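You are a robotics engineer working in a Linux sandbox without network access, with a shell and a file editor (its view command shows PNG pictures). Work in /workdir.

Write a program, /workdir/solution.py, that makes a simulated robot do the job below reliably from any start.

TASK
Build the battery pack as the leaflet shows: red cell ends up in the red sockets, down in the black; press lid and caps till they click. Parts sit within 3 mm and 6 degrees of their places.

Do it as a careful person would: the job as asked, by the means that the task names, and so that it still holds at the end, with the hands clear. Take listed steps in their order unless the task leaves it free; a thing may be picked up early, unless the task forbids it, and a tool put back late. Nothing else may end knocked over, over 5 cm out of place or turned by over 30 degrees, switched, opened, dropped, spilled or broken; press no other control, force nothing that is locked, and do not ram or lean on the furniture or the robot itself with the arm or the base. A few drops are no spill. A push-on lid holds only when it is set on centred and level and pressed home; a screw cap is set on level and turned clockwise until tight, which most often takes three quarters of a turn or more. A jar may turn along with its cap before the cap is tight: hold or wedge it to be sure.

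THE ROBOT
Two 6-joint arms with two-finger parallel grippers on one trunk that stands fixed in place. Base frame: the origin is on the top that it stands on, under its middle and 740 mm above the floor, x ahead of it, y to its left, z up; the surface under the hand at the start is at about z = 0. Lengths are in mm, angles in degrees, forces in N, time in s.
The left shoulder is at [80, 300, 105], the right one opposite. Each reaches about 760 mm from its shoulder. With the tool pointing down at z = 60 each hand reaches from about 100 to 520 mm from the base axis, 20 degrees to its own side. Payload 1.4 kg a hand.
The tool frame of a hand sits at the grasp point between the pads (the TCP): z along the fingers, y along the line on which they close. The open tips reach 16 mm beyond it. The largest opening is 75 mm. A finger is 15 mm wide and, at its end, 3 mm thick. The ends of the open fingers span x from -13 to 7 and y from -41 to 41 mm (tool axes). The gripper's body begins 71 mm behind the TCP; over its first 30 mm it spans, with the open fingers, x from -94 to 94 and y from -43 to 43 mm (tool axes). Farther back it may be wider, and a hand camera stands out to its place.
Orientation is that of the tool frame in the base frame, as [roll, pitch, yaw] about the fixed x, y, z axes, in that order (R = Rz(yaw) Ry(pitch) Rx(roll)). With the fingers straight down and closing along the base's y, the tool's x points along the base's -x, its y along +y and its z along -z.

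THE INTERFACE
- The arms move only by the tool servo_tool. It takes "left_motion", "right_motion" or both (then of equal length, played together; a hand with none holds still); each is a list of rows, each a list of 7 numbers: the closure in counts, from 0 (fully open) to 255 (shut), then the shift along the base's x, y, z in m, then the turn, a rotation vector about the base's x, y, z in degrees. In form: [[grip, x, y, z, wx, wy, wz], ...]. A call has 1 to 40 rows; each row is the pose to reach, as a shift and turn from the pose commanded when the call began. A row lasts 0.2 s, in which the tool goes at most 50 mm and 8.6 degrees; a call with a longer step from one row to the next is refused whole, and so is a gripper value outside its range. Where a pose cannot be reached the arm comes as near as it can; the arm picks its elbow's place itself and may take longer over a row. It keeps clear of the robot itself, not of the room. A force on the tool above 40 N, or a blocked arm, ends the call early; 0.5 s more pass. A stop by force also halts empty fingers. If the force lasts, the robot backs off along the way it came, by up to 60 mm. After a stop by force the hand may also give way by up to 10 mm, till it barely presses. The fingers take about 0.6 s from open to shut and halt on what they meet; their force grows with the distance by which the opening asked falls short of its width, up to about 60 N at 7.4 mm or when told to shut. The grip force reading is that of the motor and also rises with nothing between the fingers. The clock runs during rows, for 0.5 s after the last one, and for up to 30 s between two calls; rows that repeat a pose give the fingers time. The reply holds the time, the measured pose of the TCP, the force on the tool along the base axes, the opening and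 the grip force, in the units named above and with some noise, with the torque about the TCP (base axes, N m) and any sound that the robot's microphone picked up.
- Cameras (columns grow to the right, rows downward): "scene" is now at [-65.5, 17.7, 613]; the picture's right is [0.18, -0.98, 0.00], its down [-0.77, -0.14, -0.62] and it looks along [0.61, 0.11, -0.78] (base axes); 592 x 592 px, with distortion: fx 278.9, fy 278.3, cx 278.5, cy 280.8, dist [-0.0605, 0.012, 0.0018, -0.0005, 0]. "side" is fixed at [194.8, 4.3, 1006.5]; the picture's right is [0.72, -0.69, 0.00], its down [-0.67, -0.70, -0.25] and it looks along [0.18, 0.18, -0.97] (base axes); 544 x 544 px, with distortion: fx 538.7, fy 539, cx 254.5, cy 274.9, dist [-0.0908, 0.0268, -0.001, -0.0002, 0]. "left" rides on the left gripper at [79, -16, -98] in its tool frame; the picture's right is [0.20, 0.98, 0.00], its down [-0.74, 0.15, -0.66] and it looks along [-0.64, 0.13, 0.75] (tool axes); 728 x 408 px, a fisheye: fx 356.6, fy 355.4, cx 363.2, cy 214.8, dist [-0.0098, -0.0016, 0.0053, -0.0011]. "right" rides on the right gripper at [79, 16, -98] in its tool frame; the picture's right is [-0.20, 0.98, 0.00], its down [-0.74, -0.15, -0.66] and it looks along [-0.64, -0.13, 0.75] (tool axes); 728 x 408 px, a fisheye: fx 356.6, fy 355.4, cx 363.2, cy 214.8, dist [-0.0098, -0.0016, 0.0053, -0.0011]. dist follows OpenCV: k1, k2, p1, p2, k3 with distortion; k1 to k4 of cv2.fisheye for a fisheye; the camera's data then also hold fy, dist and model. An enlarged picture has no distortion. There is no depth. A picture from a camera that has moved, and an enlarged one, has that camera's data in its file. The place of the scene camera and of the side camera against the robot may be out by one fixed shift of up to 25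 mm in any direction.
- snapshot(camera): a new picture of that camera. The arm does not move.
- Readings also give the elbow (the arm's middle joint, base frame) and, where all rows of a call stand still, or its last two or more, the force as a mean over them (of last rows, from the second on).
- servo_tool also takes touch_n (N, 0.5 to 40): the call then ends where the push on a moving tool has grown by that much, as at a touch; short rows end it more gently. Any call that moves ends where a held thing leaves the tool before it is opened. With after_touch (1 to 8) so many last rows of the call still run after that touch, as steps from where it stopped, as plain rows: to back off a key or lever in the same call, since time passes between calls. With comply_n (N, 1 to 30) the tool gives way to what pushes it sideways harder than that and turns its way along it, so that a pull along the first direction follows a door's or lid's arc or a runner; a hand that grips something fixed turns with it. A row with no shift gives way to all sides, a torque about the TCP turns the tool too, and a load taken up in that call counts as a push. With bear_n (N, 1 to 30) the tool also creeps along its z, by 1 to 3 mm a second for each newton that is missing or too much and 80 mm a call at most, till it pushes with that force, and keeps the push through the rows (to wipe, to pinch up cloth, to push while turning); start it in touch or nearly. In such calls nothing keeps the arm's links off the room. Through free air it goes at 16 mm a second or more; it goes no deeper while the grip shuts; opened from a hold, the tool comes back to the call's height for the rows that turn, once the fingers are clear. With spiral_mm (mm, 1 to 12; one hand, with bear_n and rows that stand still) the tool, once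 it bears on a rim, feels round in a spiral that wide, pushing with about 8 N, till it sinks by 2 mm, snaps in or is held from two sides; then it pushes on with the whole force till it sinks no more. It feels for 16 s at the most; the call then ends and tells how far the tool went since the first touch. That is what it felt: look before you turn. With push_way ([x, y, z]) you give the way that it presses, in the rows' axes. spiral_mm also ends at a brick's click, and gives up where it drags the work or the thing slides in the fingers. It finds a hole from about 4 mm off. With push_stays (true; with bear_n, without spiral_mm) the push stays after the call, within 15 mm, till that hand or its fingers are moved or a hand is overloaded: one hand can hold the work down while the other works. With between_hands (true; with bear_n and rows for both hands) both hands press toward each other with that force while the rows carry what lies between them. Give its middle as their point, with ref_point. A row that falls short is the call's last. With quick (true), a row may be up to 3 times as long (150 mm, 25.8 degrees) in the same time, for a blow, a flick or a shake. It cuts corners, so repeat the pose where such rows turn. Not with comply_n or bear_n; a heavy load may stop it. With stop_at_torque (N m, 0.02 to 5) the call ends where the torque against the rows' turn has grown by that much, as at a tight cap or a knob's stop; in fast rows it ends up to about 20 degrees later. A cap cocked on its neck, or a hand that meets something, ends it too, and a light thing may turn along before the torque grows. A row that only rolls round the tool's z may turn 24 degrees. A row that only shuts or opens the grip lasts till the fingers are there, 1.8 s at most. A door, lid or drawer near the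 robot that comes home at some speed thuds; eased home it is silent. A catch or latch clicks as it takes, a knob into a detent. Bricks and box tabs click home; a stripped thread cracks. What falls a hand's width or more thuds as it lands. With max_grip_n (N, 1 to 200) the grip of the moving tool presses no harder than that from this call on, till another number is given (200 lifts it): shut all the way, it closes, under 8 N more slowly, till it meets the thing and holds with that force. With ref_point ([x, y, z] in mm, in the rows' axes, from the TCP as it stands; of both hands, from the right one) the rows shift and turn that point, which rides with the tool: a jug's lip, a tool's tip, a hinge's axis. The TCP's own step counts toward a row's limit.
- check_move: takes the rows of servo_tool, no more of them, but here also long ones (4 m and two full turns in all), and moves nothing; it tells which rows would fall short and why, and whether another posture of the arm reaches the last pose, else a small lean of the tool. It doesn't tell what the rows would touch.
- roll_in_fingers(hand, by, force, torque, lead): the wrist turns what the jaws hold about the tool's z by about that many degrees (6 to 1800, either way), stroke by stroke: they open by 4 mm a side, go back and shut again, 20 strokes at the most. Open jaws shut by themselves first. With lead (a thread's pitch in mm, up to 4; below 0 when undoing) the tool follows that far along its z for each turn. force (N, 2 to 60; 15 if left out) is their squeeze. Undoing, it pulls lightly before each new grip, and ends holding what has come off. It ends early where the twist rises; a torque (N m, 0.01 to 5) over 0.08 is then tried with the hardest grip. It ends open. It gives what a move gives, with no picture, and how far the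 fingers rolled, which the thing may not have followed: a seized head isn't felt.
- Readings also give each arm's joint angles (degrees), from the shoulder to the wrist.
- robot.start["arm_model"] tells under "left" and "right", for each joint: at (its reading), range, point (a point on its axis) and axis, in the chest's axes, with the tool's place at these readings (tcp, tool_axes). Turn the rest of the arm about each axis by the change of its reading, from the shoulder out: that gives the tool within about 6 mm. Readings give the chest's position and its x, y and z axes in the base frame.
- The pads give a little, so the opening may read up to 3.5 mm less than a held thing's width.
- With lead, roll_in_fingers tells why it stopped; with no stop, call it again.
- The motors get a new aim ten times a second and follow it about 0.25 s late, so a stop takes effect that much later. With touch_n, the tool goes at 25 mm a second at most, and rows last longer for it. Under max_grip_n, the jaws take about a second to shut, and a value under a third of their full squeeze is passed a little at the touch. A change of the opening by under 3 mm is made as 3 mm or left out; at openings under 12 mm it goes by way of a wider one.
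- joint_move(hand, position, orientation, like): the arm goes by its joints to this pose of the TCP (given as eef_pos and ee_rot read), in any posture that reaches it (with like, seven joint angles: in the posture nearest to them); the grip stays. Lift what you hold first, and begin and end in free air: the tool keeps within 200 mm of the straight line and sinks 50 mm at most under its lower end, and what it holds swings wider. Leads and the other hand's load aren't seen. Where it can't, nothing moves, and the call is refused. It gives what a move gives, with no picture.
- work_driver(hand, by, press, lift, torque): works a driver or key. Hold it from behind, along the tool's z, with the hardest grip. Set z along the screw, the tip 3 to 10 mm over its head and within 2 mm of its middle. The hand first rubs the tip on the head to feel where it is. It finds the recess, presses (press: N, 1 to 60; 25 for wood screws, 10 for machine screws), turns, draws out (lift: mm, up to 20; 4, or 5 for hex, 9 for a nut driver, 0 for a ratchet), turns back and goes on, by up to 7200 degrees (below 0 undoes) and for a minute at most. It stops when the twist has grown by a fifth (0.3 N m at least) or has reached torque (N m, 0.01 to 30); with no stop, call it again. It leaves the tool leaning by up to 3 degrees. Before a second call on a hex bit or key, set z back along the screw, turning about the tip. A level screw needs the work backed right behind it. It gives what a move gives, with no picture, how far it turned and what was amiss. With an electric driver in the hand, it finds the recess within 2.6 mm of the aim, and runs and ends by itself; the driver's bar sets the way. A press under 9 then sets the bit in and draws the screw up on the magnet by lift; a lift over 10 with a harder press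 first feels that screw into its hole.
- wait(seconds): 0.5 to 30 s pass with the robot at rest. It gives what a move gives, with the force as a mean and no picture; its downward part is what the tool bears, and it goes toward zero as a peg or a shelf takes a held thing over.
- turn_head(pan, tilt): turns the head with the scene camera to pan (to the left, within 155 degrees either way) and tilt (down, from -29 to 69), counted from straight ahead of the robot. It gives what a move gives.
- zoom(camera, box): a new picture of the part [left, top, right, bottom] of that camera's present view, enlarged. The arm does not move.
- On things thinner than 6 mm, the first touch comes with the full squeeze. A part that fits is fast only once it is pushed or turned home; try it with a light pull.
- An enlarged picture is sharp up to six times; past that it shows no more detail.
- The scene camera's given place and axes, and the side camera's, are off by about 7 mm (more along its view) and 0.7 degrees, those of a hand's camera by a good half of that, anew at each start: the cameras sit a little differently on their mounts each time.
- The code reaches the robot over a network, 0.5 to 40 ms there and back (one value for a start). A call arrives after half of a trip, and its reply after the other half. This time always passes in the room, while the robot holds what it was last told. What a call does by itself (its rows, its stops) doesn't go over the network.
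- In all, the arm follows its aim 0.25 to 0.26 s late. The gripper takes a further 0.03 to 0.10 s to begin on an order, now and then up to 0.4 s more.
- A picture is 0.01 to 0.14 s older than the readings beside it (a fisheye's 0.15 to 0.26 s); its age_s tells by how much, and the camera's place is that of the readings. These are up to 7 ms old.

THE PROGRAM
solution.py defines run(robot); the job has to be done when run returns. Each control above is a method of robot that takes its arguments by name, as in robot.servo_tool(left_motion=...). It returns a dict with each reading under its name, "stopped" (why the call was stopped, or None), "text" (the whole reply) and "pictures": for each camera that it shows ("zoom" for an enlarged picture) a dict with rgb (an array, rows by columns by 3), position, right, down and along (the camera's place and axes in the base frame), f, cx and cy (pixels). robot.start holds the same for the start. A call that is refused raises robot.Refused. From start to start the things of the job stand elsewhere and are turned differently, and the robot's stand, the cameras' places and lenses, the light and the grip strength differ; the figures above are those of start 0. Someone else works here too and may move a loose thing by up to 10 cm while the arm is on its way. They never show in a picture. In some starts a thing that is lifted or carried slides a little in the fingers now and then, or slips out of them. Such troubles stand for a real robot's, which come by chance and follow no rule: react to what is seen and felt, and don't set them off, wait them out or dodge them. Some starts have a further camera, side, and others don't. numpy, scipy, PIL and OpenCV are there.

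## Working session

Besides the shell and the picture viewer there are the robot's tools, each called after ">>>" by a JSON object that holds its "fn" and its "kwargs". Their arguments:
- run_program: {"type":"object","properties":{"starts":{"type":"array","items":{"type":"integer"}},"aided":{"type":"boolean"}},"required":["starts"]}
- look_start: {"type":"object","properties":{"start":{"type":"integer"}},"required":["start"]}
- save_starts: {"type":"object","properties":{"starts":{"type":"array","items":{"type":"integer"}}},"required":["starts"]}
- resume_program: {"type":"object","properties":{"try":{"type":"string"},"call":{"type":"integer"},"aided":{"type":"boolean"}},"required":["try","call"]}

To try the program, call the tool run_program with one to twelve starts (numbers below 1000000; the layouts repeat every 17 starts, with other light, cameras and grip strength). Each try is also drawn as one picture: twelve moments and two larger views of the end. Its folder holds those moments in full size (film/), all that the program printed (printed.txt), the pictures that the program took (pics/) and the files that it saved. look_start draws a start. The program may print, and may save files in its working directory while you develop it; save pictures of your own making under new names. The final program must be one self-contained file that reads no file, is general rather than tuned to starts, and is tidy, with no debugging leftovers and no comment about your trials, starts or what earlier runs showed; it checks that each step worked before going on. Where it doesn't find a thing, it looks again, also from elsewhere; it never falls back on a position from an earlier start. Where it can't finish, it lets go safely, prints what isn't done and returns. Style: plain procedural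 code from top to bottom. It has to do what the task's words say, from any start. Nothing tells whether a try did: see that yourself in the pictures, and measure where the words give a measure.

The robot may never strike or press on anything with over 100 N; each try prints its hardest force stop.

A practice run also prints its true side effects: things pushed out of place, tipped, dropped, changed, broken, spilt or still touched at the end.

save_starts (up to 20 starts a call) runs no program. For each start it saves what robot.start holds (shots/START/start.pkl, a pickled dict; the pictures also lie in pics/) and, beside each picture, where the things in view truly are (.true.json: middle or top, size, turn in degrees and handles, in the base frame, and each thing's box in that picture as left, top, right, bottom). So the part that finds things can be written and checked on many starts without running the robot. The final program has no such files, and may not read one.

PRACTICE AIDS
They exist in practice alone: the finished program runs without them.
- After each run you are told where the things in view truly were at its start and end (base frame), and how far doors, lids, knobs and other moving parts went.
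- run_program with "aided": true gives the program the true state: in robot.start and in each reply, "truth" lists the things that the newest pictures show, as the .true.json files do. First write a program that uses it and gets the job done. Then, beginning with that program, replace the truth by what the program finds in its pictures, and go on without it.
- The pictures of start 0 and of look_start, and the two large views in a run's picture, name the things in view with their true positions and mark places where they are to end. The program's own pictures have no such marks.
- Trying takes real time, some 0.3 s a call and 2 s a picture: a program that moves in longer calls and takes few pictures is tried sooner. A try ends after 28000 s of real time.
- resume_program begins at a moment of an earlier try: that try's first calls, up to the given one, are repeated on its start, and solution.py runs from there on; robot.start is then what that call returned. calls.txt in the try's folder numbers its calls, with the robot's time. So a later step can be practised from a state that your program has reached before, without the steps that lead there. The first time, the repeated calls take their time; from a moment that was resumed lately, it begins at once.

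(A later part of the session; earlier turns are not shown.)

```bash
cd /workdir; cat dev/p6_find.py dev/p7_room.py
```

```text
# ---------------------------------------------------------------- finding things anywhere in a picture

KIT = dict(leaflet=1, holder=1, rack=1, lid=1, stand=1, cell=8, bridge=4, board=1, red_cap=1, black_cap=1)
MAIN_PAINT = dict(leaflet="white", holder="grey", rack="wood", lid="orange", stand="wood", cell="teal",
                  bridge="yellow", board="green", red_cap="red", black_cap="black")
GRID = dict(leaflet=25, holder=10, rack=8, lid=7, stand=6, cell=3.5, bridge=4.5, board=5, red_cap=3.5, black_cap=3.5)
UP, OVER, SIDE, END = np.eye(4), turn(EX, 180), turn(EY, 90), turn(EX, 90)
LYING = dict(leaflet=[(UP, 360)], holder=[(UP, 360)], rack=[(UP, 180)], stand=[(UP, 180)], board=[(SIDE, 360), (OVER, 180)],
             lid=[(UP, 180), (OVER, 180), (END, 360)], cell=[(UP, 0), (OVER, 0), (SIDE, 360)],
             bridge=[(UP, 180), (OVER, 180), (SIDE, 360), (END, 360)],
             red_cap=[(SIDE, 360), (UP, 0), (OVER, 0)], black_cap=[(SIDE, 360), (UP, 0), (OVER, 0)])
WALL_BEHIND = 225.0
BARE = np.zeros((130, 200), bool)


def skin_of(form):
    """Points spread evenly over a shape, with their normals and paints."""
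    found, up = [], shift(0, 0, 1e5)
    size = np.ptp(form["points"], axis=0)
    spacing = np.sqrt(2 * size @ np.roll(size, 1) / 500)
    for way in np.vstack([np.eye(3), -np.eye(3)]):
        u, v = np.roll(way, 1), np.roll(way, 2)
        a, b = np.mgrid[-form["radius"]:form["radius"]:spacing, -form["radius"]:form["radius"]:spacing].reshape(2, -1, 1)
        eye = apply(up, form["middle"] + 2e4 * way)
        d = unit(a * u + b * v - 2e4 * way)
        depth, paint, body, normal = cast([(form, up)], eye, d)
        found.append(np.c_[apply(inv(up), eye + d * depth[:, None]), normal, paint][(body == 0) & (normal @ way > 0.7)])
    found = np.random.default_rng(0).permutation(np.vstack(found))
    return dict(points=found[:, :3], normals=found[:, 3:6], paints=found[:, 6].astype(int), area=spacing ** 2)


SKINS = {kind: skin_of(form) for kind, form in SHAPES.items()}


def resting(kind, R):
    """The pose in which a thing, turned so, rests on the bench with its middle over the origin."""
    if kind in ("leaflet", "holder"):
        return R
    middle = apply(R, SHAPES[kind]["middle"])
    return shift(-middle[0], -middle[1], -apply(R, SHAPES[kind]["points"])[:, 2].min()) @ R


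def lacking(kind):
    return KIT[kind] - sum(thing["kind"] == kind for thing in THINGS + ASIDE)


def bench_cells(points):
    return tuple(np.clip((points[..., :2] + [250, 1000]) // 10, 0, np.array(BARE.shape) - 1).astype(int).T)


def within_work(points):
    """Within reach of an arm, and not behind the wall."""
    ok = np.hypot(points[..., 0] - 60, np.abs(points[..., 1]) - 300) < 880
    if named("leaflet"):
        ok &= apply(inv(place_of(named("leaflet"))), points)[..., 0] > -WALL_BEHIND
    return ok


def bench_room(points):
    """How far points lie inside the edge of the bench, as far as it has been seen."""
    cells = np.argwhere(BARE) * 10.0 + [-245, -995]
    if len(cells) < 500:
        return np.full(len(points), 1e3)
    sides = ConvexHull(cells).equations
    return -(points[:, :2] @ sides[:, :2].T + sides[:, 2]).max(1)


def votes_of(pic):
    """For a thinned picture: how far each pixel speaks for each paint (-1 to 1; 0 where it is hidden or explained)."""
    C, scene, step = eye_of(pic), whole_scene(), pic["step"]
    colours = pic["colours"][::step, ::step]
    h, w = colours.shape[:2]
    px = np.mgrid[:h, :w][::-1].reshape(2, -1).T * step
    d = rays(pic, px) @ C[:3, :3].T
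    ground = on_level(pic, C, px, 0)
    useful = in_picture(pic, px, 2) & (within_work(ground) | within_work(on_level(pic, C, px, min(260, C[2, 3] / 2))))
    body = np.full(h * w, len(scene))
    body[useful] = cast(scene, C[:3, 3], d[useful])[2]
    body = body.reshape(h, w)
    z = np.linalg.norm((colours[:, :, None] - COLOURS[:, :3]) / COLOURS[:, 3:], axis=-1)
    plain = z[..., [PAINT[p] for p in ("table", "grey", "black", "red", "teal", "yellow", "orange", "green", "wood")]]
    votes = np.clip(np.minimum(np.minimum(4 - z, z[..., :1] - z), plain.min(-1, keepdims=True) + 2 - z), -1, 1)
    votes = np.maximum(votes, np.where(z[..., :1] > 5, -0.4, -1))
    known = cv2.dilate((body >= len(THINGS)).astype(np.uint8), np.ones((5, 5), np.uint8)) > 0
    for number, thing in enumerate(THINGS):
        if np.any(body == number):
            own = np.unique(SKINS[thing["kind"]]["paints"])
            own = own[own != PAINT["any"]]
            near = cv2.dilate((body == number).astype(np.uint8), np.ones((5, 5), np.uint8)) > 0
            known |= near & ((votes[..., own].max(-1) > -0.3) | (thing["kind"] == "leaflet"))
    votes[known] = 0
    votes[..., PAINT["any"]] = 0
    bare = ((body < 0) & (z[..., 0] < 2.5)).astype(np.uint8)
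    return dict(votes=votes, known=known, ground=ground, px=px, bare=cv2.erode(bare, np.ones((3, 3), np.uint8)) > 0)


def note_bare(votes):
    """Adds to the map of the bare bench what a picture shows of it."""
    count, labels, sizes, _ = cv2.connectedComponentsWithStats(cv2.dilate(votes["bare"].astype(np.uint8), np.ones((3, 3), np.uint8)))
    large = np.isin(labels, 1 + np.flatnonzero(sizes[1:, 4] > 0.15 * sizes[1:, 4].max(initial=0)))
    ground = votes["ground"][(large & votes["bare"]).ravel()]
    BARE[bench_cells(ground[within_work(ground)])] = True


def rate(pic, votes, kind, T, most=150):
    """For many poses: the area that speaks for the thing, that as a share of the area in view, and the share in view."""
    skin, C = SKINS[kind], eye_of(pic)
    k = np.flatnonzero(skin["paints"] != PAINT["any"])
    area, k = skin["area"] * max(len(k) / most, 1), k[:most]
    M = (inv(C) @ T).astype(np.float32)
    P = skin["points"][k].astype(np.float32) @ M[:, :3, :3].transpose(0, 2, 1) + M[:, None, :3, 3]
    weight = np.maximum(-np.einsum("tij,nj,ti->tn", M[:, :3, :3], skin["normals"][k], unit(M[:, :3, 3]), optimize=True), 0)
    h, w = votes["known"].shape
    u, v = np.moveaxis(np.clip(np.rint(project(pic, P) / pic["step"]), 0, [w - 1, h - 1]).astype(int), -1, 0)
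    total, shown = np.sum(weight * votes["votes"][v, u, skin["paints"][k]], 1), np.sum(weight * ~votes["known"][v, u], 1)
    return total * area, total / np.maximum(shown, 1e-6), shown / np.maximum(weight.sum(1), 1e-6)


def flats(x, y, yaw):
    T = np.tile(np.eye(4), (len(x), 1, 1))
    T[:, :3, :3], T[:, 0, 3], T[:, 1, 3] = spin(2, yaw), x, y
    return T


def seeds_of(pic, votes, kind, height):
    """Places on a grid near which the picture shows the main paint of a thing, and nothing known."""
    shown = (votes["votes"][..., PAINT[MAIN_PAINT[kind]]] > 0.5).astype(np.uint8)
    shown = cv2.morphologyEx(shown, cv2.MORPH_OPEN, np.ones((2, 2), np.uint8))
    points = on_level(pic, eye_of(pic), votes["px"][shown.ravel() > 0], height) if shown.any() else np.zeros((0, 3))
    points = points[within_work(points) & (np.linalg.norm(points - eye_of(pic)[:3, 3], axis=1) < 4 * pic["f"])]
    points = points[(bench_room(points) > -10) | (kind == "leaflet")]
    return np.unique(np.rint(points[:, :2] / GRID[kind]), axis=0) * GRID[kind]


def guesses(pic, votes, kind):
    """The poses, at rest on the bench or in the rack, that the colours speak for."""
    rng, found, form = np.random.default_rng(0), [], SHAPES[kind]
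    for number, (R, period) in enumerate(LYING[kind]):
        rest = resting(kind, R)
        rest = shift(*-apply(rest, form["middle"])[:2], 0) @ rest
        seeds = seeds_of(pic, votes, kind, 25 if kind == "holder" else apply(rest, form["middle"])[2])
        seeds = seeds[rng.permutation(len(seeds))[:900]]
        if not len(seeds):
            continue
        pitch = np.clip(np.degrees(1.5 * GRID[kind] / form["radius"]), 8, 20)
        yaws = np.arange(0, max(period, 1), pitch)
        tried = np.c_[np.repeat(seeds, len(yaws), 0), np.tile(yaws, len(seeds))]
        score = np.concatenate([rate(pic, votes, kind, flats(*part.T) @ rest, 70)[0]
                                for part in np.array_split(tried, len(tried) // 4000 + 1)])
        for _ in range(2 + 2 * KIT[kind]):
            best = tried[score.argmax()]
            if score.max() <= 0:
                break
            score[(np.linalg.norm(tried[:, :2] - best[:2], axis=1) < 3 * GRID[kind]) & (np.abs(wrap(tried[:, 2] - best[2])) < 60)] = 0
            for spread in (0.8, 0.4, 0.2):
                near = best + spread * rng.normal(size=(40, 3)) * [GRID[kind], GRID[kind], pitch * (period > 0)]
                best = near[np.argsort(-rate(pic, votes, kind, flats(*near.T) @ rest, 400)[0])[:4]].mean(0)
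            found.append((flat(*best) @ rest, 1.0 if number == 0 else 0.7))
    if kind == "cell" and named("rack"):
        found += [(place_of(named("rack")) @ shift(x, y, 37.5) @ R, 1.5) for x, y in RACK_HOLES for R in (UP, OVER)]
    return found


def rest_spread(kind, T):
    """How well the pose of a thing is known from its resting alone. Hard by another thing it may lean on that."""
    low = apply(T, SKINS[kind]["points"])
    leans = kind not in ("leaflet", "holder", "rack", "stand") and any(
        other["on"] is None and other["kind"] not in ("leaflet", "rack")
        and np.min(np.linalg.norm(low[:, None, :2] - apply(other["T"], SKINS[other["kind"]]["points"][:250])[:, :2], axis=-1)) < 3
        for other in THINGS if np.linalg.norm(other["T"][:2, 3] - T[:2, 3]) < 200)
    height, tilt = (2.5, 5.0) if leans else (0.3, 1.0) if kind in ("board", "leaflet") or low[:, 2].min() > 3 else (0.2, 0.25)
    return variances(300, 300, height, tilt, tilt, 100)


def trial(pic, kind, T, slack=1.0):
    """Fits a thing that is only supposed to be at T. Gives its pose and how much of its outline was found."""
    scene, form, C = whole_scene() + [(SHAPES[kind], T)], SHAPES[kind], eye_of(pic)
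    F = shift(*apply(T, form["middle"]))
    cov = np.minimum(rest_spread(kind, T), slack ** 2 * variances([0.6 * GRID[kind]] * 3, [np.degrees(0.8 * GRID[kind] / form["radius"])] * 3))
    H = inv(lever(F)) @ eye_slopes(pic)
    seen = fit(pic, C, scene, [len(scene) - 1], F, cov + H @ BELIEF["cov"] @ H.T * np.outer(*[[0, 0, 1, 1, 1, 0]] * 2))
    return (T, 0.0) if seen is None or seen["count"] < 10 else (seen["move"] @ T, seen["share"])


def find_in(pic, kinds, least=0.6):
    """Adds the lacking things of these kinds that the picture shows."""
    votes, added = None, []
    for kind in kinds:
        if lacking(kind) <= 0:
            continue
        votes = votes or votes_of(pic)
        options = guesses(pic, votes, kind)
        while options and lacking(kind) > 0:
            votes = votes or votes_of(pic)
            poses = np.array([T for T, _ in options])
            area, share, shown = rate(pic, votes, kind, poses, 400)
            area *= np.array([weight for _, weight in options]) * (share > 0.2) * (shown > least)
            if area.max() <= 0:
                break
            middles = poses[:, :3, :3] @ SHAPES[kind]["middle"] + poses[:, :3, 3]
            sights = unit(middles - eye_of(pic)[:3, 3])
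            apart = np.linalg.norm(np.cross(sights, middles[area.argmax()] - eye_of(pic)[:3, 3]), axis=1)
            rivals = [i for i in np.argsort(-area)[:12] if apart[i] < 2.5 * GRID[kind] and area[i] > 0.5 * area.max()][:4]
            fitted = [trial(pic, kind, poses[i]) for i in rivals]
            colour = rate(pic, votes, kind, np.array([T for T, _ in fitted]), 400)[1]
            merit = [edges + c + 0.5 * area[i] / area.max() for (_, edges), c, i in zip(fitted, colour, rivals)]
            best = int(np.argmax(merit))
            T, edges = fitted[best]
            trace("guess", kind, T[:3, 3], "area", area[rivals], "edges", np.array([e for _, e in fitted]), "colour", colour, "shown", shown[rivals])
            if edges > 0.35 and colour[best] > 0.2 and edges + colour[best] > 0.95:
                added.append(adopt(pic, kind, T, poses[rivals[best]]))
                votes = None
            options = [option for i, option in enumerate(options) if i not in rivals and area[i] > 0]
    return added


def adopt(pic, kind, T, rest):
    """Takes a thing that was fitted at T, resting as in the pose rest, into what is believed."""
    cov = rest_spread(kind, rest)
    thing = add_thing(kind, T, variances([4] * 3, [6] * 3))
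    seen = examine(pic, thing)
    enlist(thing["name"], variances([300] * 3, [100] * 3))
    if seen:
        correct(seen["H"], seen["info"], seen["pull"])
    up = thing["T"][:3, :3] @ rest[2, :3]
    off = np.r_[0, 0, rest[2, 3] - thing["T"][2, 3], np.degrees(np.cross(up, EZ))]
    info = inv(cov) * np.diag([0, 0, 1, 1, 1, 0])
    correct(np.eye(len(BELIEF["cov"]))[BELIEF["rows"][thing["name"]]], info, info @ off)
    while kind == "holder" and ASIDE:
        THINGS.append(ASIDE.pop())
    return thing


# ---------------------------------------------------------------- keeping clear: balls on the arm against solids

FAR = 60.0
WALL = shape([box("any", (-WALL_BEHIND - 200, -WALL_BEHIND), (-1200, 1200), (0, 1000)),
              box("any", (-WALL_BEHIND, 30), (-1200, 1200), (690, 1000))])


def balls_along(a, b, radius, count):
    return np.c_[np.linspace(a, b, count), np.full(count, float(radius))]


def finger_balls():
    """For the finger on the +y side, with its pad at y = 0. The farther from the tip, the more margin they have."""
    heights, heels, outers = np.array(FINGER)[::-1].T
    balls, z = [], 14.6
    while z > -66:
        heel, inner, outer = np.interp(z, heights, heels), 0.09 + 0.048 * (16 - z), np.interp(z, heights, outers)
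        r = (outer - inner) / 2
        y, pitch = inner + r, max(1.7 * r, 3.6)
        balls.append(balls_along((heel + r, y, z), (6.5 - r, y, z), 1.1 * r + 0.02 * (16 - z), int((6.5 - heel - 2 * r) / pitch) + 2))
        z -= pitch
    return np.vstack(balls)


FINGER_BALLS = finger_balls()
ARM_BALLS = (balls_along((0, 0, 120), (0, 0, 264), 55, 4),
             np.vstack([balls_along((-10, 0, 10), (-55, 0, 45), 70, 2), balls_along((-60, 0, 100), (-60, 0, 245), 56, 4)]),
             np.vstack([balls_along((-62, 0, z), (5, 0, z), 48, 3) for z in (45, 80)]))


def gripper_balls(hand, opening):
    y = 17 * SIGN[hand]
    return np.vstack([balls_along((x, -max(opening / 2 + 14, 33), -82), (x, max(opening / 2 + 14, 33), -82), 19, 5)
                      for x in (-83, -57, -31, -5)]
                     + [balls_along((-44, 0, -112), (-44, 0, -140), 40, 2), balls_along((-84, -10, -112), (-84, 10, -112), 21, 2),
                        balls_along((5, 0, -124), (70, y, -116), 13, 5), [[87, y, -108, 23]]])


def hand_balls(hand, opening):
    finger = FINGER_BALLS + [0, opening / 2, 0, 0]
    return np.vstack([finger, finger * [1, -1, 1, 1], gripper_balls(hand, opening)])


def main_faces(s):
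    """Fourteen faces that enclose a solid, each as unlike the earlier ones as can be."""
    if "main" not in s:
        flatness = np.sum(np.abs(s["points"] @ s["faces"][:, :3].T + s["faces"][:, 3]) < 1e-3, 0)
        size = np.array([np.ptp(s["points"][np.abs(s["points"] @ f[:3] + f[3]) < 1e-3], axis=0).sum() for f in s["faces"]])
        chosen = [int(np.argmax(size * flatness))]
        while len(chosen) < 14:
            unlike = np.clip(1 - (s["faces"][:, :3] @ s["faces"][chosen, :3].T).max(1), 0, 0.25)
            chosen.append(int(np.argmax(unlike * size)))
        s["main"] = s["faces"][chosen]
    return s["main"]


def packed(scene):
    solids = [(s, T, inv(T)) for form, T in scene for s in form["solids"] if not s["mark"]]
    return dict(faces=np.array([main_faces(s) @ back for s, _, back in solids], np.float32),
                middles=np.array([apply(T, s["middle"]) for s, T, _ in solids], np.float32),
                radii=np.array([s["radius"] for s, _, _ in solids], np.float32))


def distances(points, radii, solids, far=FAR):
    """For each group of balls (first axis): the least distance to the solids, up to far."""
    flat_points = points.reshape(-1, 3).astype(np.float32)
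    out = np.full(len(flat_points), far, np.float32)
    radii = np.broadcast_to(radii, points.shape[:-1]).ravel()
    if len(flat_points):
        low, high = flat_points.min(0), flat_points.max(0)
        reach = solids["radii"] + radii.max() + far
        near = np.linalg.norm(np.clip(solids["middles"], low, high) - solids["middles"], axis=1) < reach
        squares = np.einsum("ij,ij->i", flat_points, flat_points)
        for faces, middle, radius in zip(solids["faces"][near], solids["middles"][near], solids["radii"][near]):
            k = np.flatnonzero(squares - flat_points @ (2 * middle) + middle @ middle < (radii + (radius + far)) ** 2)
            out[k] = np.minimum(out[k], (faces[:, :3] @ flat_points[k].T + faces[:, 3:]).max(0) - radii[k])
    return out.reshape(len(points), -1).min(1, initial=far)


def obstacles(hand, without=()):
    """All that a hand has to keep clear of while the other is parked, bar the bench top and its own arm."""
    other = HANDS[1 - HANDS.index(hand)]
    parked = frames_at(other, ARMS[other]["park"])
    parts = [part for part, t in zip(whole_scene(), THINGS) if t["on"] not in HANDS and t["name"] not in without]
    parts += list(zip(LINKS[other], parked)) + [(fingers_of(other), parked[3]), (STANDS, np.eye(4))]
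    return packed(parts + ([(WALL, place_of(named("leaflet")))] if named("leaflet") else []))


OWN_LINKS = [packed([(form, np.eye(4))]) for form in LINKS["left"][:2]]


def carried(T, points):
    return points[:, :3].astype(np.float32) @ T[:, :3, :3].transpose(0, 2, 1).astype(np.float32) + T[:, None, :3, 3].astype(np.float32)


def rough_errors(hand):
    e = ERROR[hand]
    return (shift(*FOOT[hand]) @ twist(e[:6]) @ shift(*-FOOT[hand]),
            e[6:12] + e[12:18] * joint_axes(hand, backward(hand, ARMS[hand]["read"])[0])[1])


def postures(hand, T):
    """Joint readings, near enough for planning, at which the tool is truly at T, and the room left in the joints."""
    foot, offsets = rough_errors(hand)
    return backward(hand, inv(foot) @ T, offsets)


def frames_at(hand, Q):
    foot, offsets = rough_errors(hand)
    return foot @ links(hand, Q + offsets)


def clearance(hand, Q, balls, solids, far=FAR):
    """For many postures: the least distance to anything, and the height of the hand's lowest point."""
    F = frames_at(hand, Q)
    points = np.concatenate([carried(F[:, i], b) for i, b in enumerate(ARM_BALLS + (balls,))], 1)
    radii = np.concatenate([b[:, 3] for b in ARM_BALLS + (balls,)]).astype(np.float32)
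    height = (points[..., 2] - radii).min(1)
    clear = np.minimum(distances(points, radii, solids, far), height)
    bulky = balls[balls[:, 3] > 8]
    for i, link in enumerate(OWN_LINKS):
        own = distances(carried(inv(F[:, i]) @ F[:, 3], bulky), bulky[:, 3], link, 12.0) - 4
        clear = np.minimum(clear, np.where(own < 8, own, far))
    return clear, height


def held_by(hand):
    return next((thing for thing in THINGS if thing["on"] == hand), None)


def loaded_balls(hand, opening):
    balls, thing = hand_balls(hand, opening), held_by(hand)
    if thing:
        points = np.vstack([SKINS[thing["kind"]]["points"][:70], SHAPES[thing["kind"]]["points"][::5]])
        balls = np.vstack([balls, np.c_[apply(thing["T"], points), np.ones(len(points))]])
    return balls


def resampled(way, count):
    lengths = np.r_[0, np.cumsum(np.abs(np.diff(way, axis=0) * [1, 1, 0.8, 0.5, 0.5, 0.3]).max(1) + 1e-6)]
    at = np.linspace(0, 1, count)
    at = 0.5 * at + 0.25 * (1 - np.cos(np.pi * at))
    return np.array([np.interp(at * lengths[-1], lengths, joint) for joint in way.T]).T, lengths[-1]


def route(hand, goal, opening):
    """Postures by way of which the arm gets to a posture: high over the work and well clear of all. None if there are none."""
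    rng, here = np.random.default_rng(0), backward(hand, ARMS[hand]["read"])[0]
    balls, solids = loaded_balls(hand, opening), obstacles(hand)
    end_clear, end_height = clearance(hand, np.array([here, goal]), balls, solids)
    ends = frames_at(hand, np.array([here, goal]))[:, 3]
    low, high = LIMITS[hand][0] + 4, LIMITS[hand][1] - 4
    low[2] = 30

    def price(way):
        Q, length = resampled(way, int(np.clip(resampled(way, 2)[1] / 2.5, 8, 45)))
        clear, height = clearance(hand, Q, balls, solids, 40.0)
        T = frames_at(hand, Q)[:, 3]
        away = np.array([np.linalg.norm(T[:, :2, 3] - E[:2, 3], axis=1) + angle(T[:, :3, 1], E[:3, 1]) for E in ends]).T
        must = np.minimum(12, (end_clear + 0.25 * away).min(1) - 1.5)
        near = np.maximum(np.minimum(40, (end_clear + 0.8 * away).min(1)) - clear, 0)
        low_down = np.maximum(np.minimum(110, (end_height + 1.2 * away).min(1)) - height, 0)
        faults = near.max() + near.mean() + 0.5 * low_down.max() + 1e3 * np.any(clear < must) + 20 * np.maximum(must - clear, 0).sum()
        return faults + 0.15 * length + 0.03 * np.maximum(height - 160, 0).max(), faults

    best = np.array([here, goal])
    cost, faults = price(best)
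    for attempt in range(400):
        if faults < (6 if attempt < 25 else 20 if attempt < 70 else 1e3):
            break
        if attempt % 2 and len(best) > 2:
            vias = best[1:-1] + rng.normal(size=(len(best) - 2, 6)) * rng.uniform(2, 10)
        else:
            lift = rng.normal([0, -18, 0, 0, 0, 0], np.array([3, 9, 12, 10, 6, 3]) * (1 + attempt / 60))
            share = np.array([[rng.uniform(0, 0.25)], [rng.uniform(0.75, 1)]])
            vias = here + share * (goal - here) + lift * rng.uniform(0.5, 1.2, (2, 1))
        way = np.vstack([here, np.clip(vias, low, high), goal])
        new_cost, new_faults = price(way)
        if new_cost < cost:
            best, cost, faults = way, new_cost, new_faults
    trace("route", hand, "attempts", attempt, "faults", round(float(faults)), "ends", end_clear)
    return best if faults < 1e3 else None
```

```bash
cd /workdir; cat dev/p8_plan.py dev/p9_move.py
```

```text
# ---------------------------------------------------------------- choosing grasps, and places to change the grasp
# A hold is: the closing axis, the width, places for the middle of the pads' ends, and a cost.

HOLDS = dict(
    cell=[(EY, 18, [(0, 0, z)], cost) for z, cost in ((23, 0), (-23, 0), (11, 0.2), (-11, 0.2), (0, 0.4))],
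    red_cap=[(EY, 18, [(0, 0, 3)], 0), (EY, 18, [(0, 0, -1)], 0.3)],
    bridge=[(EX, 14, [(0, 0, 20.2), (0, 0, 22.7)], 0), (EY, 30, [(0, 0, 20.2), (0, 0, 22.7)], 0.4),
            (EX, 14, [(0, y, 22.7) for y in (-9, 9)], 1), (EX, 26, [(0, y, z) for y in (-22, 0, 22) for z in (4, 10.5)], 2),
            (EY, 62, [(x, 0, z) for x in (-6, 0, 6) for z in (2, 10.5)], 2.5), (EZ, 22, [(x, 0, 11) for x in (-2, 2)], 2.5)],
    lid=[(EY, 40, [(0, 0, 8), (0, 0, 10.5)], 0), (EY, 40, [(x, 0, z) for x in (-25, 25) for z in (8, 10.5)], 1.5)],
    board=[(EY, 44, [(x, 0, z) for x in (-3.5, -1.5, 1.5, 3.5) for z in (38, 48)], 0.3), (EX, 14, [(0, 0, 47)], 0)])
HOLDS["black_cap"] = HOLDS["red_cap"]
PAD_END = 10.0
PICK_PLAY, DROP_PLAY = 10.0, 6.0


def grasps_of(kind):
    """Tool poses in the thing's frame, at which only the pads meet it."""
    found, own = [], packed([(SHAPES[kind], np.eye(4))])
    for axis, width, points, cost in HOLDS[kind]:
        first = EX if axis[2] else EZ
        for y in (axis, -axis) if axis[2] else (axis,):
            for lean in range(0, 360, 5 if kind in ("red_cap", "black_cap", "board") else 10):
                z = apply(turn(axis, lean), -first)
                for point in points:
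                    found += [(pose(np.c_[np.cross(y, z), y, z], point - (PAD_END + back) * z), width, cost + 0.15 * abs(back))
                              for back in ((0, 2.5) if kind in ROUND else (0,))]
    T, width, cost = (np.array(v) for v in zip(*found))
    free = np.zeros(len(T), bool)
    for w in np.unique(width):
        balls = hand_balls("left", w + 2.5)
        free[width == w] = distances(carried(T[width == w], balls), balls[:, 3], own, 2.0) > 0.4
    return dict(T=T[free], width=width[free], cost=cost[free])


GRASPS = {kind: grasps_of(kind) for kind in HOLDS}


def twins(kind, T):
    """The poses in which the thing looks and works the same."""
    if kind in ROUND and abs(T[2, 2]) > 0.8:
        return T @ np.array([turn(EZ, a) for a in range(0, 360, 15)])
    if kind in ROUND:
        y = unit(np.cross(EZ, T[:3, 2]))
        T = pose(np.c_[np.cross(y, T[:3, 2]), y, T[:3, 2]], T[:3, 3])
    return np.array([T, T @ turn(EZ, 180)])


def station(kind, T, lift, play, cost=0.0, **more):
    """A place where a thing may be taken up or set down, rising straight up by lift, the jaws that much wider than it."""
    return dict(poses=twins(kind, T), lift=lift, play=play, cost=cost, **more)


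def ease(hand, T, lift):
    """What it costs the arm to work at each tool pose, the things left aside; endless where it can't."""
    cost = np.full(len(T), np.inf)
    corners = np.array([[6.5, 0, 16, 0.8], [-6.2, 0, 16, 0.8], [-83, 0, -82, 19], [87, 0, -108, 23]])
    k = np.flatnonzero((T[:, 2, 2] < -0.3) & (T[:, 2, :3] @ corners[:, :3].T + T[:, 2, 3:] > corners[:, 3]).all(1))
    room = postures(hand, T[k])[1]
    k, room = k[room > 2], room[room > 2]
    for step in (shift(0, 0, lift) @ T[k], T[k] @ shift(0, 0, -30)):
        room = np.minimum(room, postures(hand, step)[1] + 1)
    tilt = np.degrees(np.arccos(-T[k, 2, 2].clip(-1, 1)))
    cost[k] = np.where(room > 2, 12 / np.maximum(room, 1) + (tilt / 45) ** 2, np.inf)
    return cost


def tightness(hand, T, opening, lift, solids):
    """What it costs to work so near to other things; endless where the arm would touch them."""
    balls, clear, k = hand_balls(hand, opening), np.full(len(T), 10.0), np.arange(len(T))
    for step in (T, T @ shift(0, 0, -14), shift(0, 0, lift) @ T, T @ shift(0, 0, -30)):
        if len(k):
            near, height = clearance(hand, postures(hand, step[k])[0], balls, solids, 10.0)
            clear[k] = np.minimum(clear[k], np.where(near < height - 1e-3, near, 2.5 * height))
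            k = k[clear[k] > 0.7]
    return np.where(clear > 0.7, 4 / np.maximum(clear, 0.7), np.inf)


def cheapest_chain(costs, starts, goals):
    """Stations and grips (hand and grasp), in turn, on the cheapest way from one of the first to one of the next stations."""
    first, last, between = costs[:starts], costs[starts:starts + goals], costs[starts + goals:]
    to_go, steps = last.min(0), []
    for _ in range(3 if len(between) else 0):
        onward = between + to_go
        via = between + onward.min(1, keepdims=True) + 5
        steps.append((np.where(via.min(0) < to_go, via.argmin(0), -1), onward.argmin(1)))
        to_go = np.minimum(to_go, via.min(0))
    begin_at, grip = np.unravel_index(np.argmin(first + to_go), first.shape)
    total, chain = first[begin_at, grip] + to_go[grip], [(begin_at, grip)]
    for stop, next_grip in steps[::-1]:
        if stop[grip] >= 0:
            chain += [(starts + goals + stop[grip], grip), (starts + goals + stop[grip], next_grip[stop[grip]])]
            grip = chain[-1][1]
    return total, chain + [(starts + last[:, grip].argmin(), grip)]


def plan(kind, starts, goals, between=()):
    """The first move on the cheapest way from a start to a goal: hand, grasp, both stations and the thing's poses there."""
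    stations, grasps, thing = starts + goals + list(between), GRASPS[kind], starts[0]["thing"]
    if thing["on"] in HANDS:
        grasps = dict(T=np.vstack([grasps["T"], [inv(thing["T"])]]), width=np.r_[grasps["width"], thing["width"]], cost=np.r_[grasps["cost"], 0])
    n = len(grasps["T"])
    eases = [np.hstack([ease(hand, (s["poses"][:, None] @ grasps["T"]).reshape(-1, 4, 4), s["lift"]).reshape(-1, n)
                        + grasps["cost"] / 2 + s["cost"] for hand in HANDS]) for s in stations]
    checked = np.zeros((len(stations), 2 * n), bool)
    if thing["on"] in HANDS:
        eases[0][:], checked[0] = np.where(np.arange(2 * n) == (1 + HANDS.index(thing["on"])) * n - 1, 0, np.inf), True
    costs = np.array([e.min(0) for e in eases])
    solids = {}
    for rounds in range(300):
        total, chain = cheapest_chain(costs, len(starts), len(goals))
        if not np.isfinite(total):
            return None
        doubtful = [(i, chain[j ^ 1][0], grip) for j, (i, grip) in enumerate(chain) if not checked[i, grip]]
        if not doubtful:
            (a, grip), (b, _) = chain[:2]
            trace("plan", kind, "rounds", rounds, "moves", len(chain) // 2, "cost", round(float(total), 1), [round(float(costs[c]), 1) for c in chain])
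            return dict(hand=HANDS[grip // n], grasp=grasps["T"][grip % n], width=grasps["width"][grip % n], start=stations[a],
                        goal=stations[b], at=stations[a]["poses"][eases[a][:, grip].argmin()], cost=total,
                        to=stations[b]["poses"][eases[b][:, grip].argmin()], number=grip % n)
        for i, partner, grip in doubtful:
            hand, s = HANDS[grip // n], stations[i]
            alike = np.flatnonzero(~checked[i] & (np.arange(2 * n) // n == grip // n) & np.isfinite(costs[i] + costs[partner])
                                   & np.tile(grasps["width"] == grasps["width"][grip % n], 2))
            grips = np.union1d(alike[np.argsort((costs[i] + costs[partner])[alike])[:max(8, 60 // len(s["poses"]))]], [grip])
            twin, column = np.nonzero(np.isfinite(eases[i][:, grips]))
            column = grips[column]
            without = tuple(t["thing"]["name"] for t in (starts if len(starts) == 1 else [s]) if "thing" in t)
            if (hand, without) not in solids:
                solids[hand, without] = obstacles(hand, without)
            eases[i][twin, column] += tightness(hand, s["poses"][twin] @ grasps["T"][column % n],
                                                grasps["width"][grip % n] + s["play"], s["lift"], solids[hand, without])
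            costs[i], checked[i, grips] = eases[i].min(0), True
    return None


def free_spots(thing, count=9):
    """Bare places on the bench, well away from other things and from each other, and handy for the arms."""
    points = np.mgrid[90:600:15, -600:601:15].reshape(2, -1).T
    points = np.c_[points, np.full(len(points), 8.0)]
    size = SHAPES[thing["kind"]]["radius"]
    seen = cv2.blur(BARE.astype(np.float32), (7, 7))[bench_cells(points)]
    points = points[(seen > 0.6) & (bench_room(points) > size + 50) & within_work(points)]
    scene = [part for part, t in zip(whole_scene(), THINGS) if t is not thing and t["on"] not in HANDS]
    room = distances(points[:, None], 0.0, packed(scene + [(STANDS, np.eye(4)), (WALL, place_of(named("leaflet")))]), 200.0) - size
    reach = np.array([np.linalg.norm(points[:, :2] - FOOT[hand][:2], axis=1) for hand in HANDS])
    merit = np.minimum(room, 80) - 0.4 * np.abs(reach - 330).min(0) + 25 * (reach.max(0) < 520)
    merit[room < 18] = -np.inf
    spots = []
    while len(spots) < count and np.isfinite(merit.max(initial=-np.inf)):
        spots.append(points[merit.argmax(), :2])
        merit[np.linalg.norm(points[:, :2] - spots[-1], axis=1) < 70] = -np.inf
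    return spots


def stopovers(thing):
    """Stations at which a thing may be set down for a new grasp."""
    kind, found = thing["kind"], []
    for x, y in free_spots(thing):
        for R, period in LYING[kind][:1 if kind in ("lid", "board") else 3]:
            found += [station(kind, flat(x, y, yaw) @ resting(kind, R), 12, PICK_PLAY, 0.5 * (kind == "cell"), sink=0)
                      for yaw in range(0, max(period, 1), 20)]
    if kind == "board" and named("stand"):
        found.append(station(kind, place_of(named("stand")) @ shift(0, 0, STAND_FLOOR), 20 - STAND_FLOOR + 8, DROP_PLAY, 1.0,
                             sink=20 - STAND_FLOOR, base="stand"))
    return found


STAND_FLOOR = 6.0


def seats():
    """The job, step by step: the kind of thing, its pose on the holder and how deep it sinks onto or into its place."""
    steps = [[("cell", shift(x, ROW_Y, 39.5) @ OVER, 18.0) for x in COLUMNS],
             [("cell", shift(x, -ROW_Y, 39.5), 18.0) for x in COLUMNS],
             [("bridge", shift(x, 0, 63.0), 9.0) for x in COLUMNS],
             [("board", shift(SLOT_X, 0, 7.0), 18.0)],
             [("lid", shift(0, 0, POST_TOP), 8.5)],
             [("red_cap", shift(TERMINAL_X, -ROW_Y, DECK + 11), 9.6), ("black_cap", shift(TERMINAL_X, ROW_Y, DECK + 11), 9.6)]]
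    return [[dict(kind=kind, T=T, sink=sink, name="%s at (%d, %d)" % (kind.replace("_", " "), T[0, 3], T[1, 3]))
             for kind, T, sink in step] for step in steps]


SEATS = seats()


# ---------------------------------------------------------------- moving the arms

ROBOT = {}
FOLDED = np.array([0.0, -20.0, 78.0, 75.0, 0.0, 0.0])
GRIP_FORCE = 30.0


def call(control, **arguments):
    reply = getattr(ROBOT["robot"], control)(**arguments)
    if "left_eef_pos" in reply:
        NOW.update(reply)
        for hand in HANDS:
            note_pose(hand, pose_of(hand, reply))
    return reply


def counts(opening):
    return float(np.clip(255 * (1 - opening / 75), 0, 255))


def posture_of(hand):
    return backward(hand, ARMS[hand]["read"])[0]


def drive(hand, reads, step=35.0, still=2, **options):
    """Sends a hand through poses, given as they will read. Gives the reply of the last call."""
    arm = ARMS[hand]
    way = [arm["aim"]]
    for T in reads:
        distance, degrees = gap(way[-1], T)
        n = int(max(distance / step, degrees / 6.5)) + 1
        way += [blend(way[-1], T, (i + 1) / n) for i in range(n)]
    way += [way[-1]] * still
    for first in range(0, len(way) - 1, 25):
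        A, part, before = way[first], way[first + 1:first + 26], arm["read"]
        rows = [[arm["grip"], *map(float, np.r_[(T[:3, 3] - A[:3, 3]) / 1000, rotvec(T[:3, :3] @ A[:3, :3].T)])] for T in part]
        reply = call("servo_tool", **{hand + "_motion": rows}, **options)
        passed = [before] + [T for T in part if not reply["stopped"] and min(gap(T, E)[0] for E in (A, part[-1])) > 3] + [arm["read"]]
        for turned in np.diff(backward(hand, np.array(passed))[0], axis=0):
            arm["lash"] = np.clip(arm["lash"] + np.where(np.abs(turned) > 0.04, turned / 0.15, 0), -1, 1)
        if reply["stopped"]:
            break
    arm["aim"] = arm["read"] if reply["stopped"] else way[-1]
    trace("drive", hand, "rows", len(way) - 1, "off", untwist(arm["read"] @ inv(way[-1]))[3:], arm["read"][:3, 3] - way[-1][:3, 3], "F", force_on(hand), "w", NOW[hand + "_grip_width"], options or "", reply["stopped"] or "", reply.get("sound", ""))
    return reply


def trim(hand):
    """In free air: takes most of what the tool falls short of its aim as lasting, so that the next move makes up for it."""
    arm = ARMS[hand]
    arm["aim"] = blend(arm["aim"], arm["read"], np.clip(gap(arm["aim"], arm["read"])[0] / 3, 0.5, 0.9))


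def force_on(hand):
    return np.array(NOW[hand + "_ft_force"], float)


def glide(hand, *poses, **options):
    """Moves the tool straight through true poses. Tells whether it got to the last without a stop."""
    return not drive(hand, [reading_for(hand, T) for T in poses], **options)["stopped"]


def settle(hand, T, within=0.5):
    """In free air: brings the tool to a true pose, and makes up for where it falls short."""
    for _ in range(4):
        distance, degrees = gap(tool_of(hand), T)
        if distance < within and degrees < within:
            break
        trim(hand)
        if not glide(hand, T, step=15.0):
            return False
    return True


def set_jaws(hand, opening):
    """Opens the jaws so far, or with 0 shuts them on what is between them."""
    ARMS[hand]["grip"] = counts(opening)
    drive(hand, [], still=5 if opening else 8, max_grip_n=GRIP_FORCE)


def jaws_of(hand):
    return max(NOW[hand + "_grip_width"], 0.0)


def swing_to(hand, way):
    """Moves an arm through postures."""
    length = resampled(way, 2)[1]
    return not drive(hand, forward(hand, resampled(way, int(length / 2.2) + 3)[0][1:]))["stopped"]


def travel(hand, posture):
    """Takes an arm to a posture by a clear way; the other arm is parked first."""
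    other = HANDS[1 - HANDS.index(hand)]
    if not ARMS[other]["parked"] and not park(other):
        return False
    ARMS[hand]["parked"] = False
    way = route(hand, posture, jaws_of(hand))
    return way is not None and swing_to(hand, way)


def park(hand):
    if not ARMS[hand]["parked"]:
        way = route(hand, ARMS[hand]["park"], jaws_of(hand))
        ARMS[hand]["parked"] = way is not None and swing_to(hand, way)
    return ARMS[hand]["parked"]


def fold_arms():
    """Draws both hands up and back, out of the head's view."""
    for hand in HANDS:
        here = posture_of(hand)
        ARMS[hand]["park"] = FOLDED + here * [1, 0, 0, 0, 0, 0]
        ARMS[hand]["parked"] = swing_to(hand, np.array([here, ARMS[hand]["park"]]))


def spread_arms():
    """Parks each arm swung outward, as far as there is room for it."""
    for hand in HANDS:
        here = posture_of(hand)
        for swing in (50, 35, 20):
            goal = FOLDED + [-SIGN[hand] * swing, 0, 0, 0, 0, 0]
            if clearance(hand, np.linspace(here, goal, 12), hand_balls(hand, 75), obstacles(hand))[0].min() > 50:
                ARMS[hand].update(park=goal, parked=swing_to(hand, np.array([here, goal])))
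                break


def over(hand, T, opening, rises):
    """The first pose, back along the tool and up from T, that is in reach and has a clear straight way down to T."""
    balls, solids = loaded_balls(hand, opening), obstacles(hand)
    best, most = T, -np.inf
    for back, up in rises:
        high = shift(0, 0, up) @ T @ shift(0, 0, -back)
        Q, room = postures(hand, np.array([blend(T, high, t) for t in (0.25, 0.5, 0.75, 1)]))
        clear = np.min(clearance(hand, Q, balls, solids, 20.0)[0] - [0, 3, 7, 12])
        if room.min() > 1 and clear > most + 1:
            best, most = high, min(clear, 1)
    return best
```

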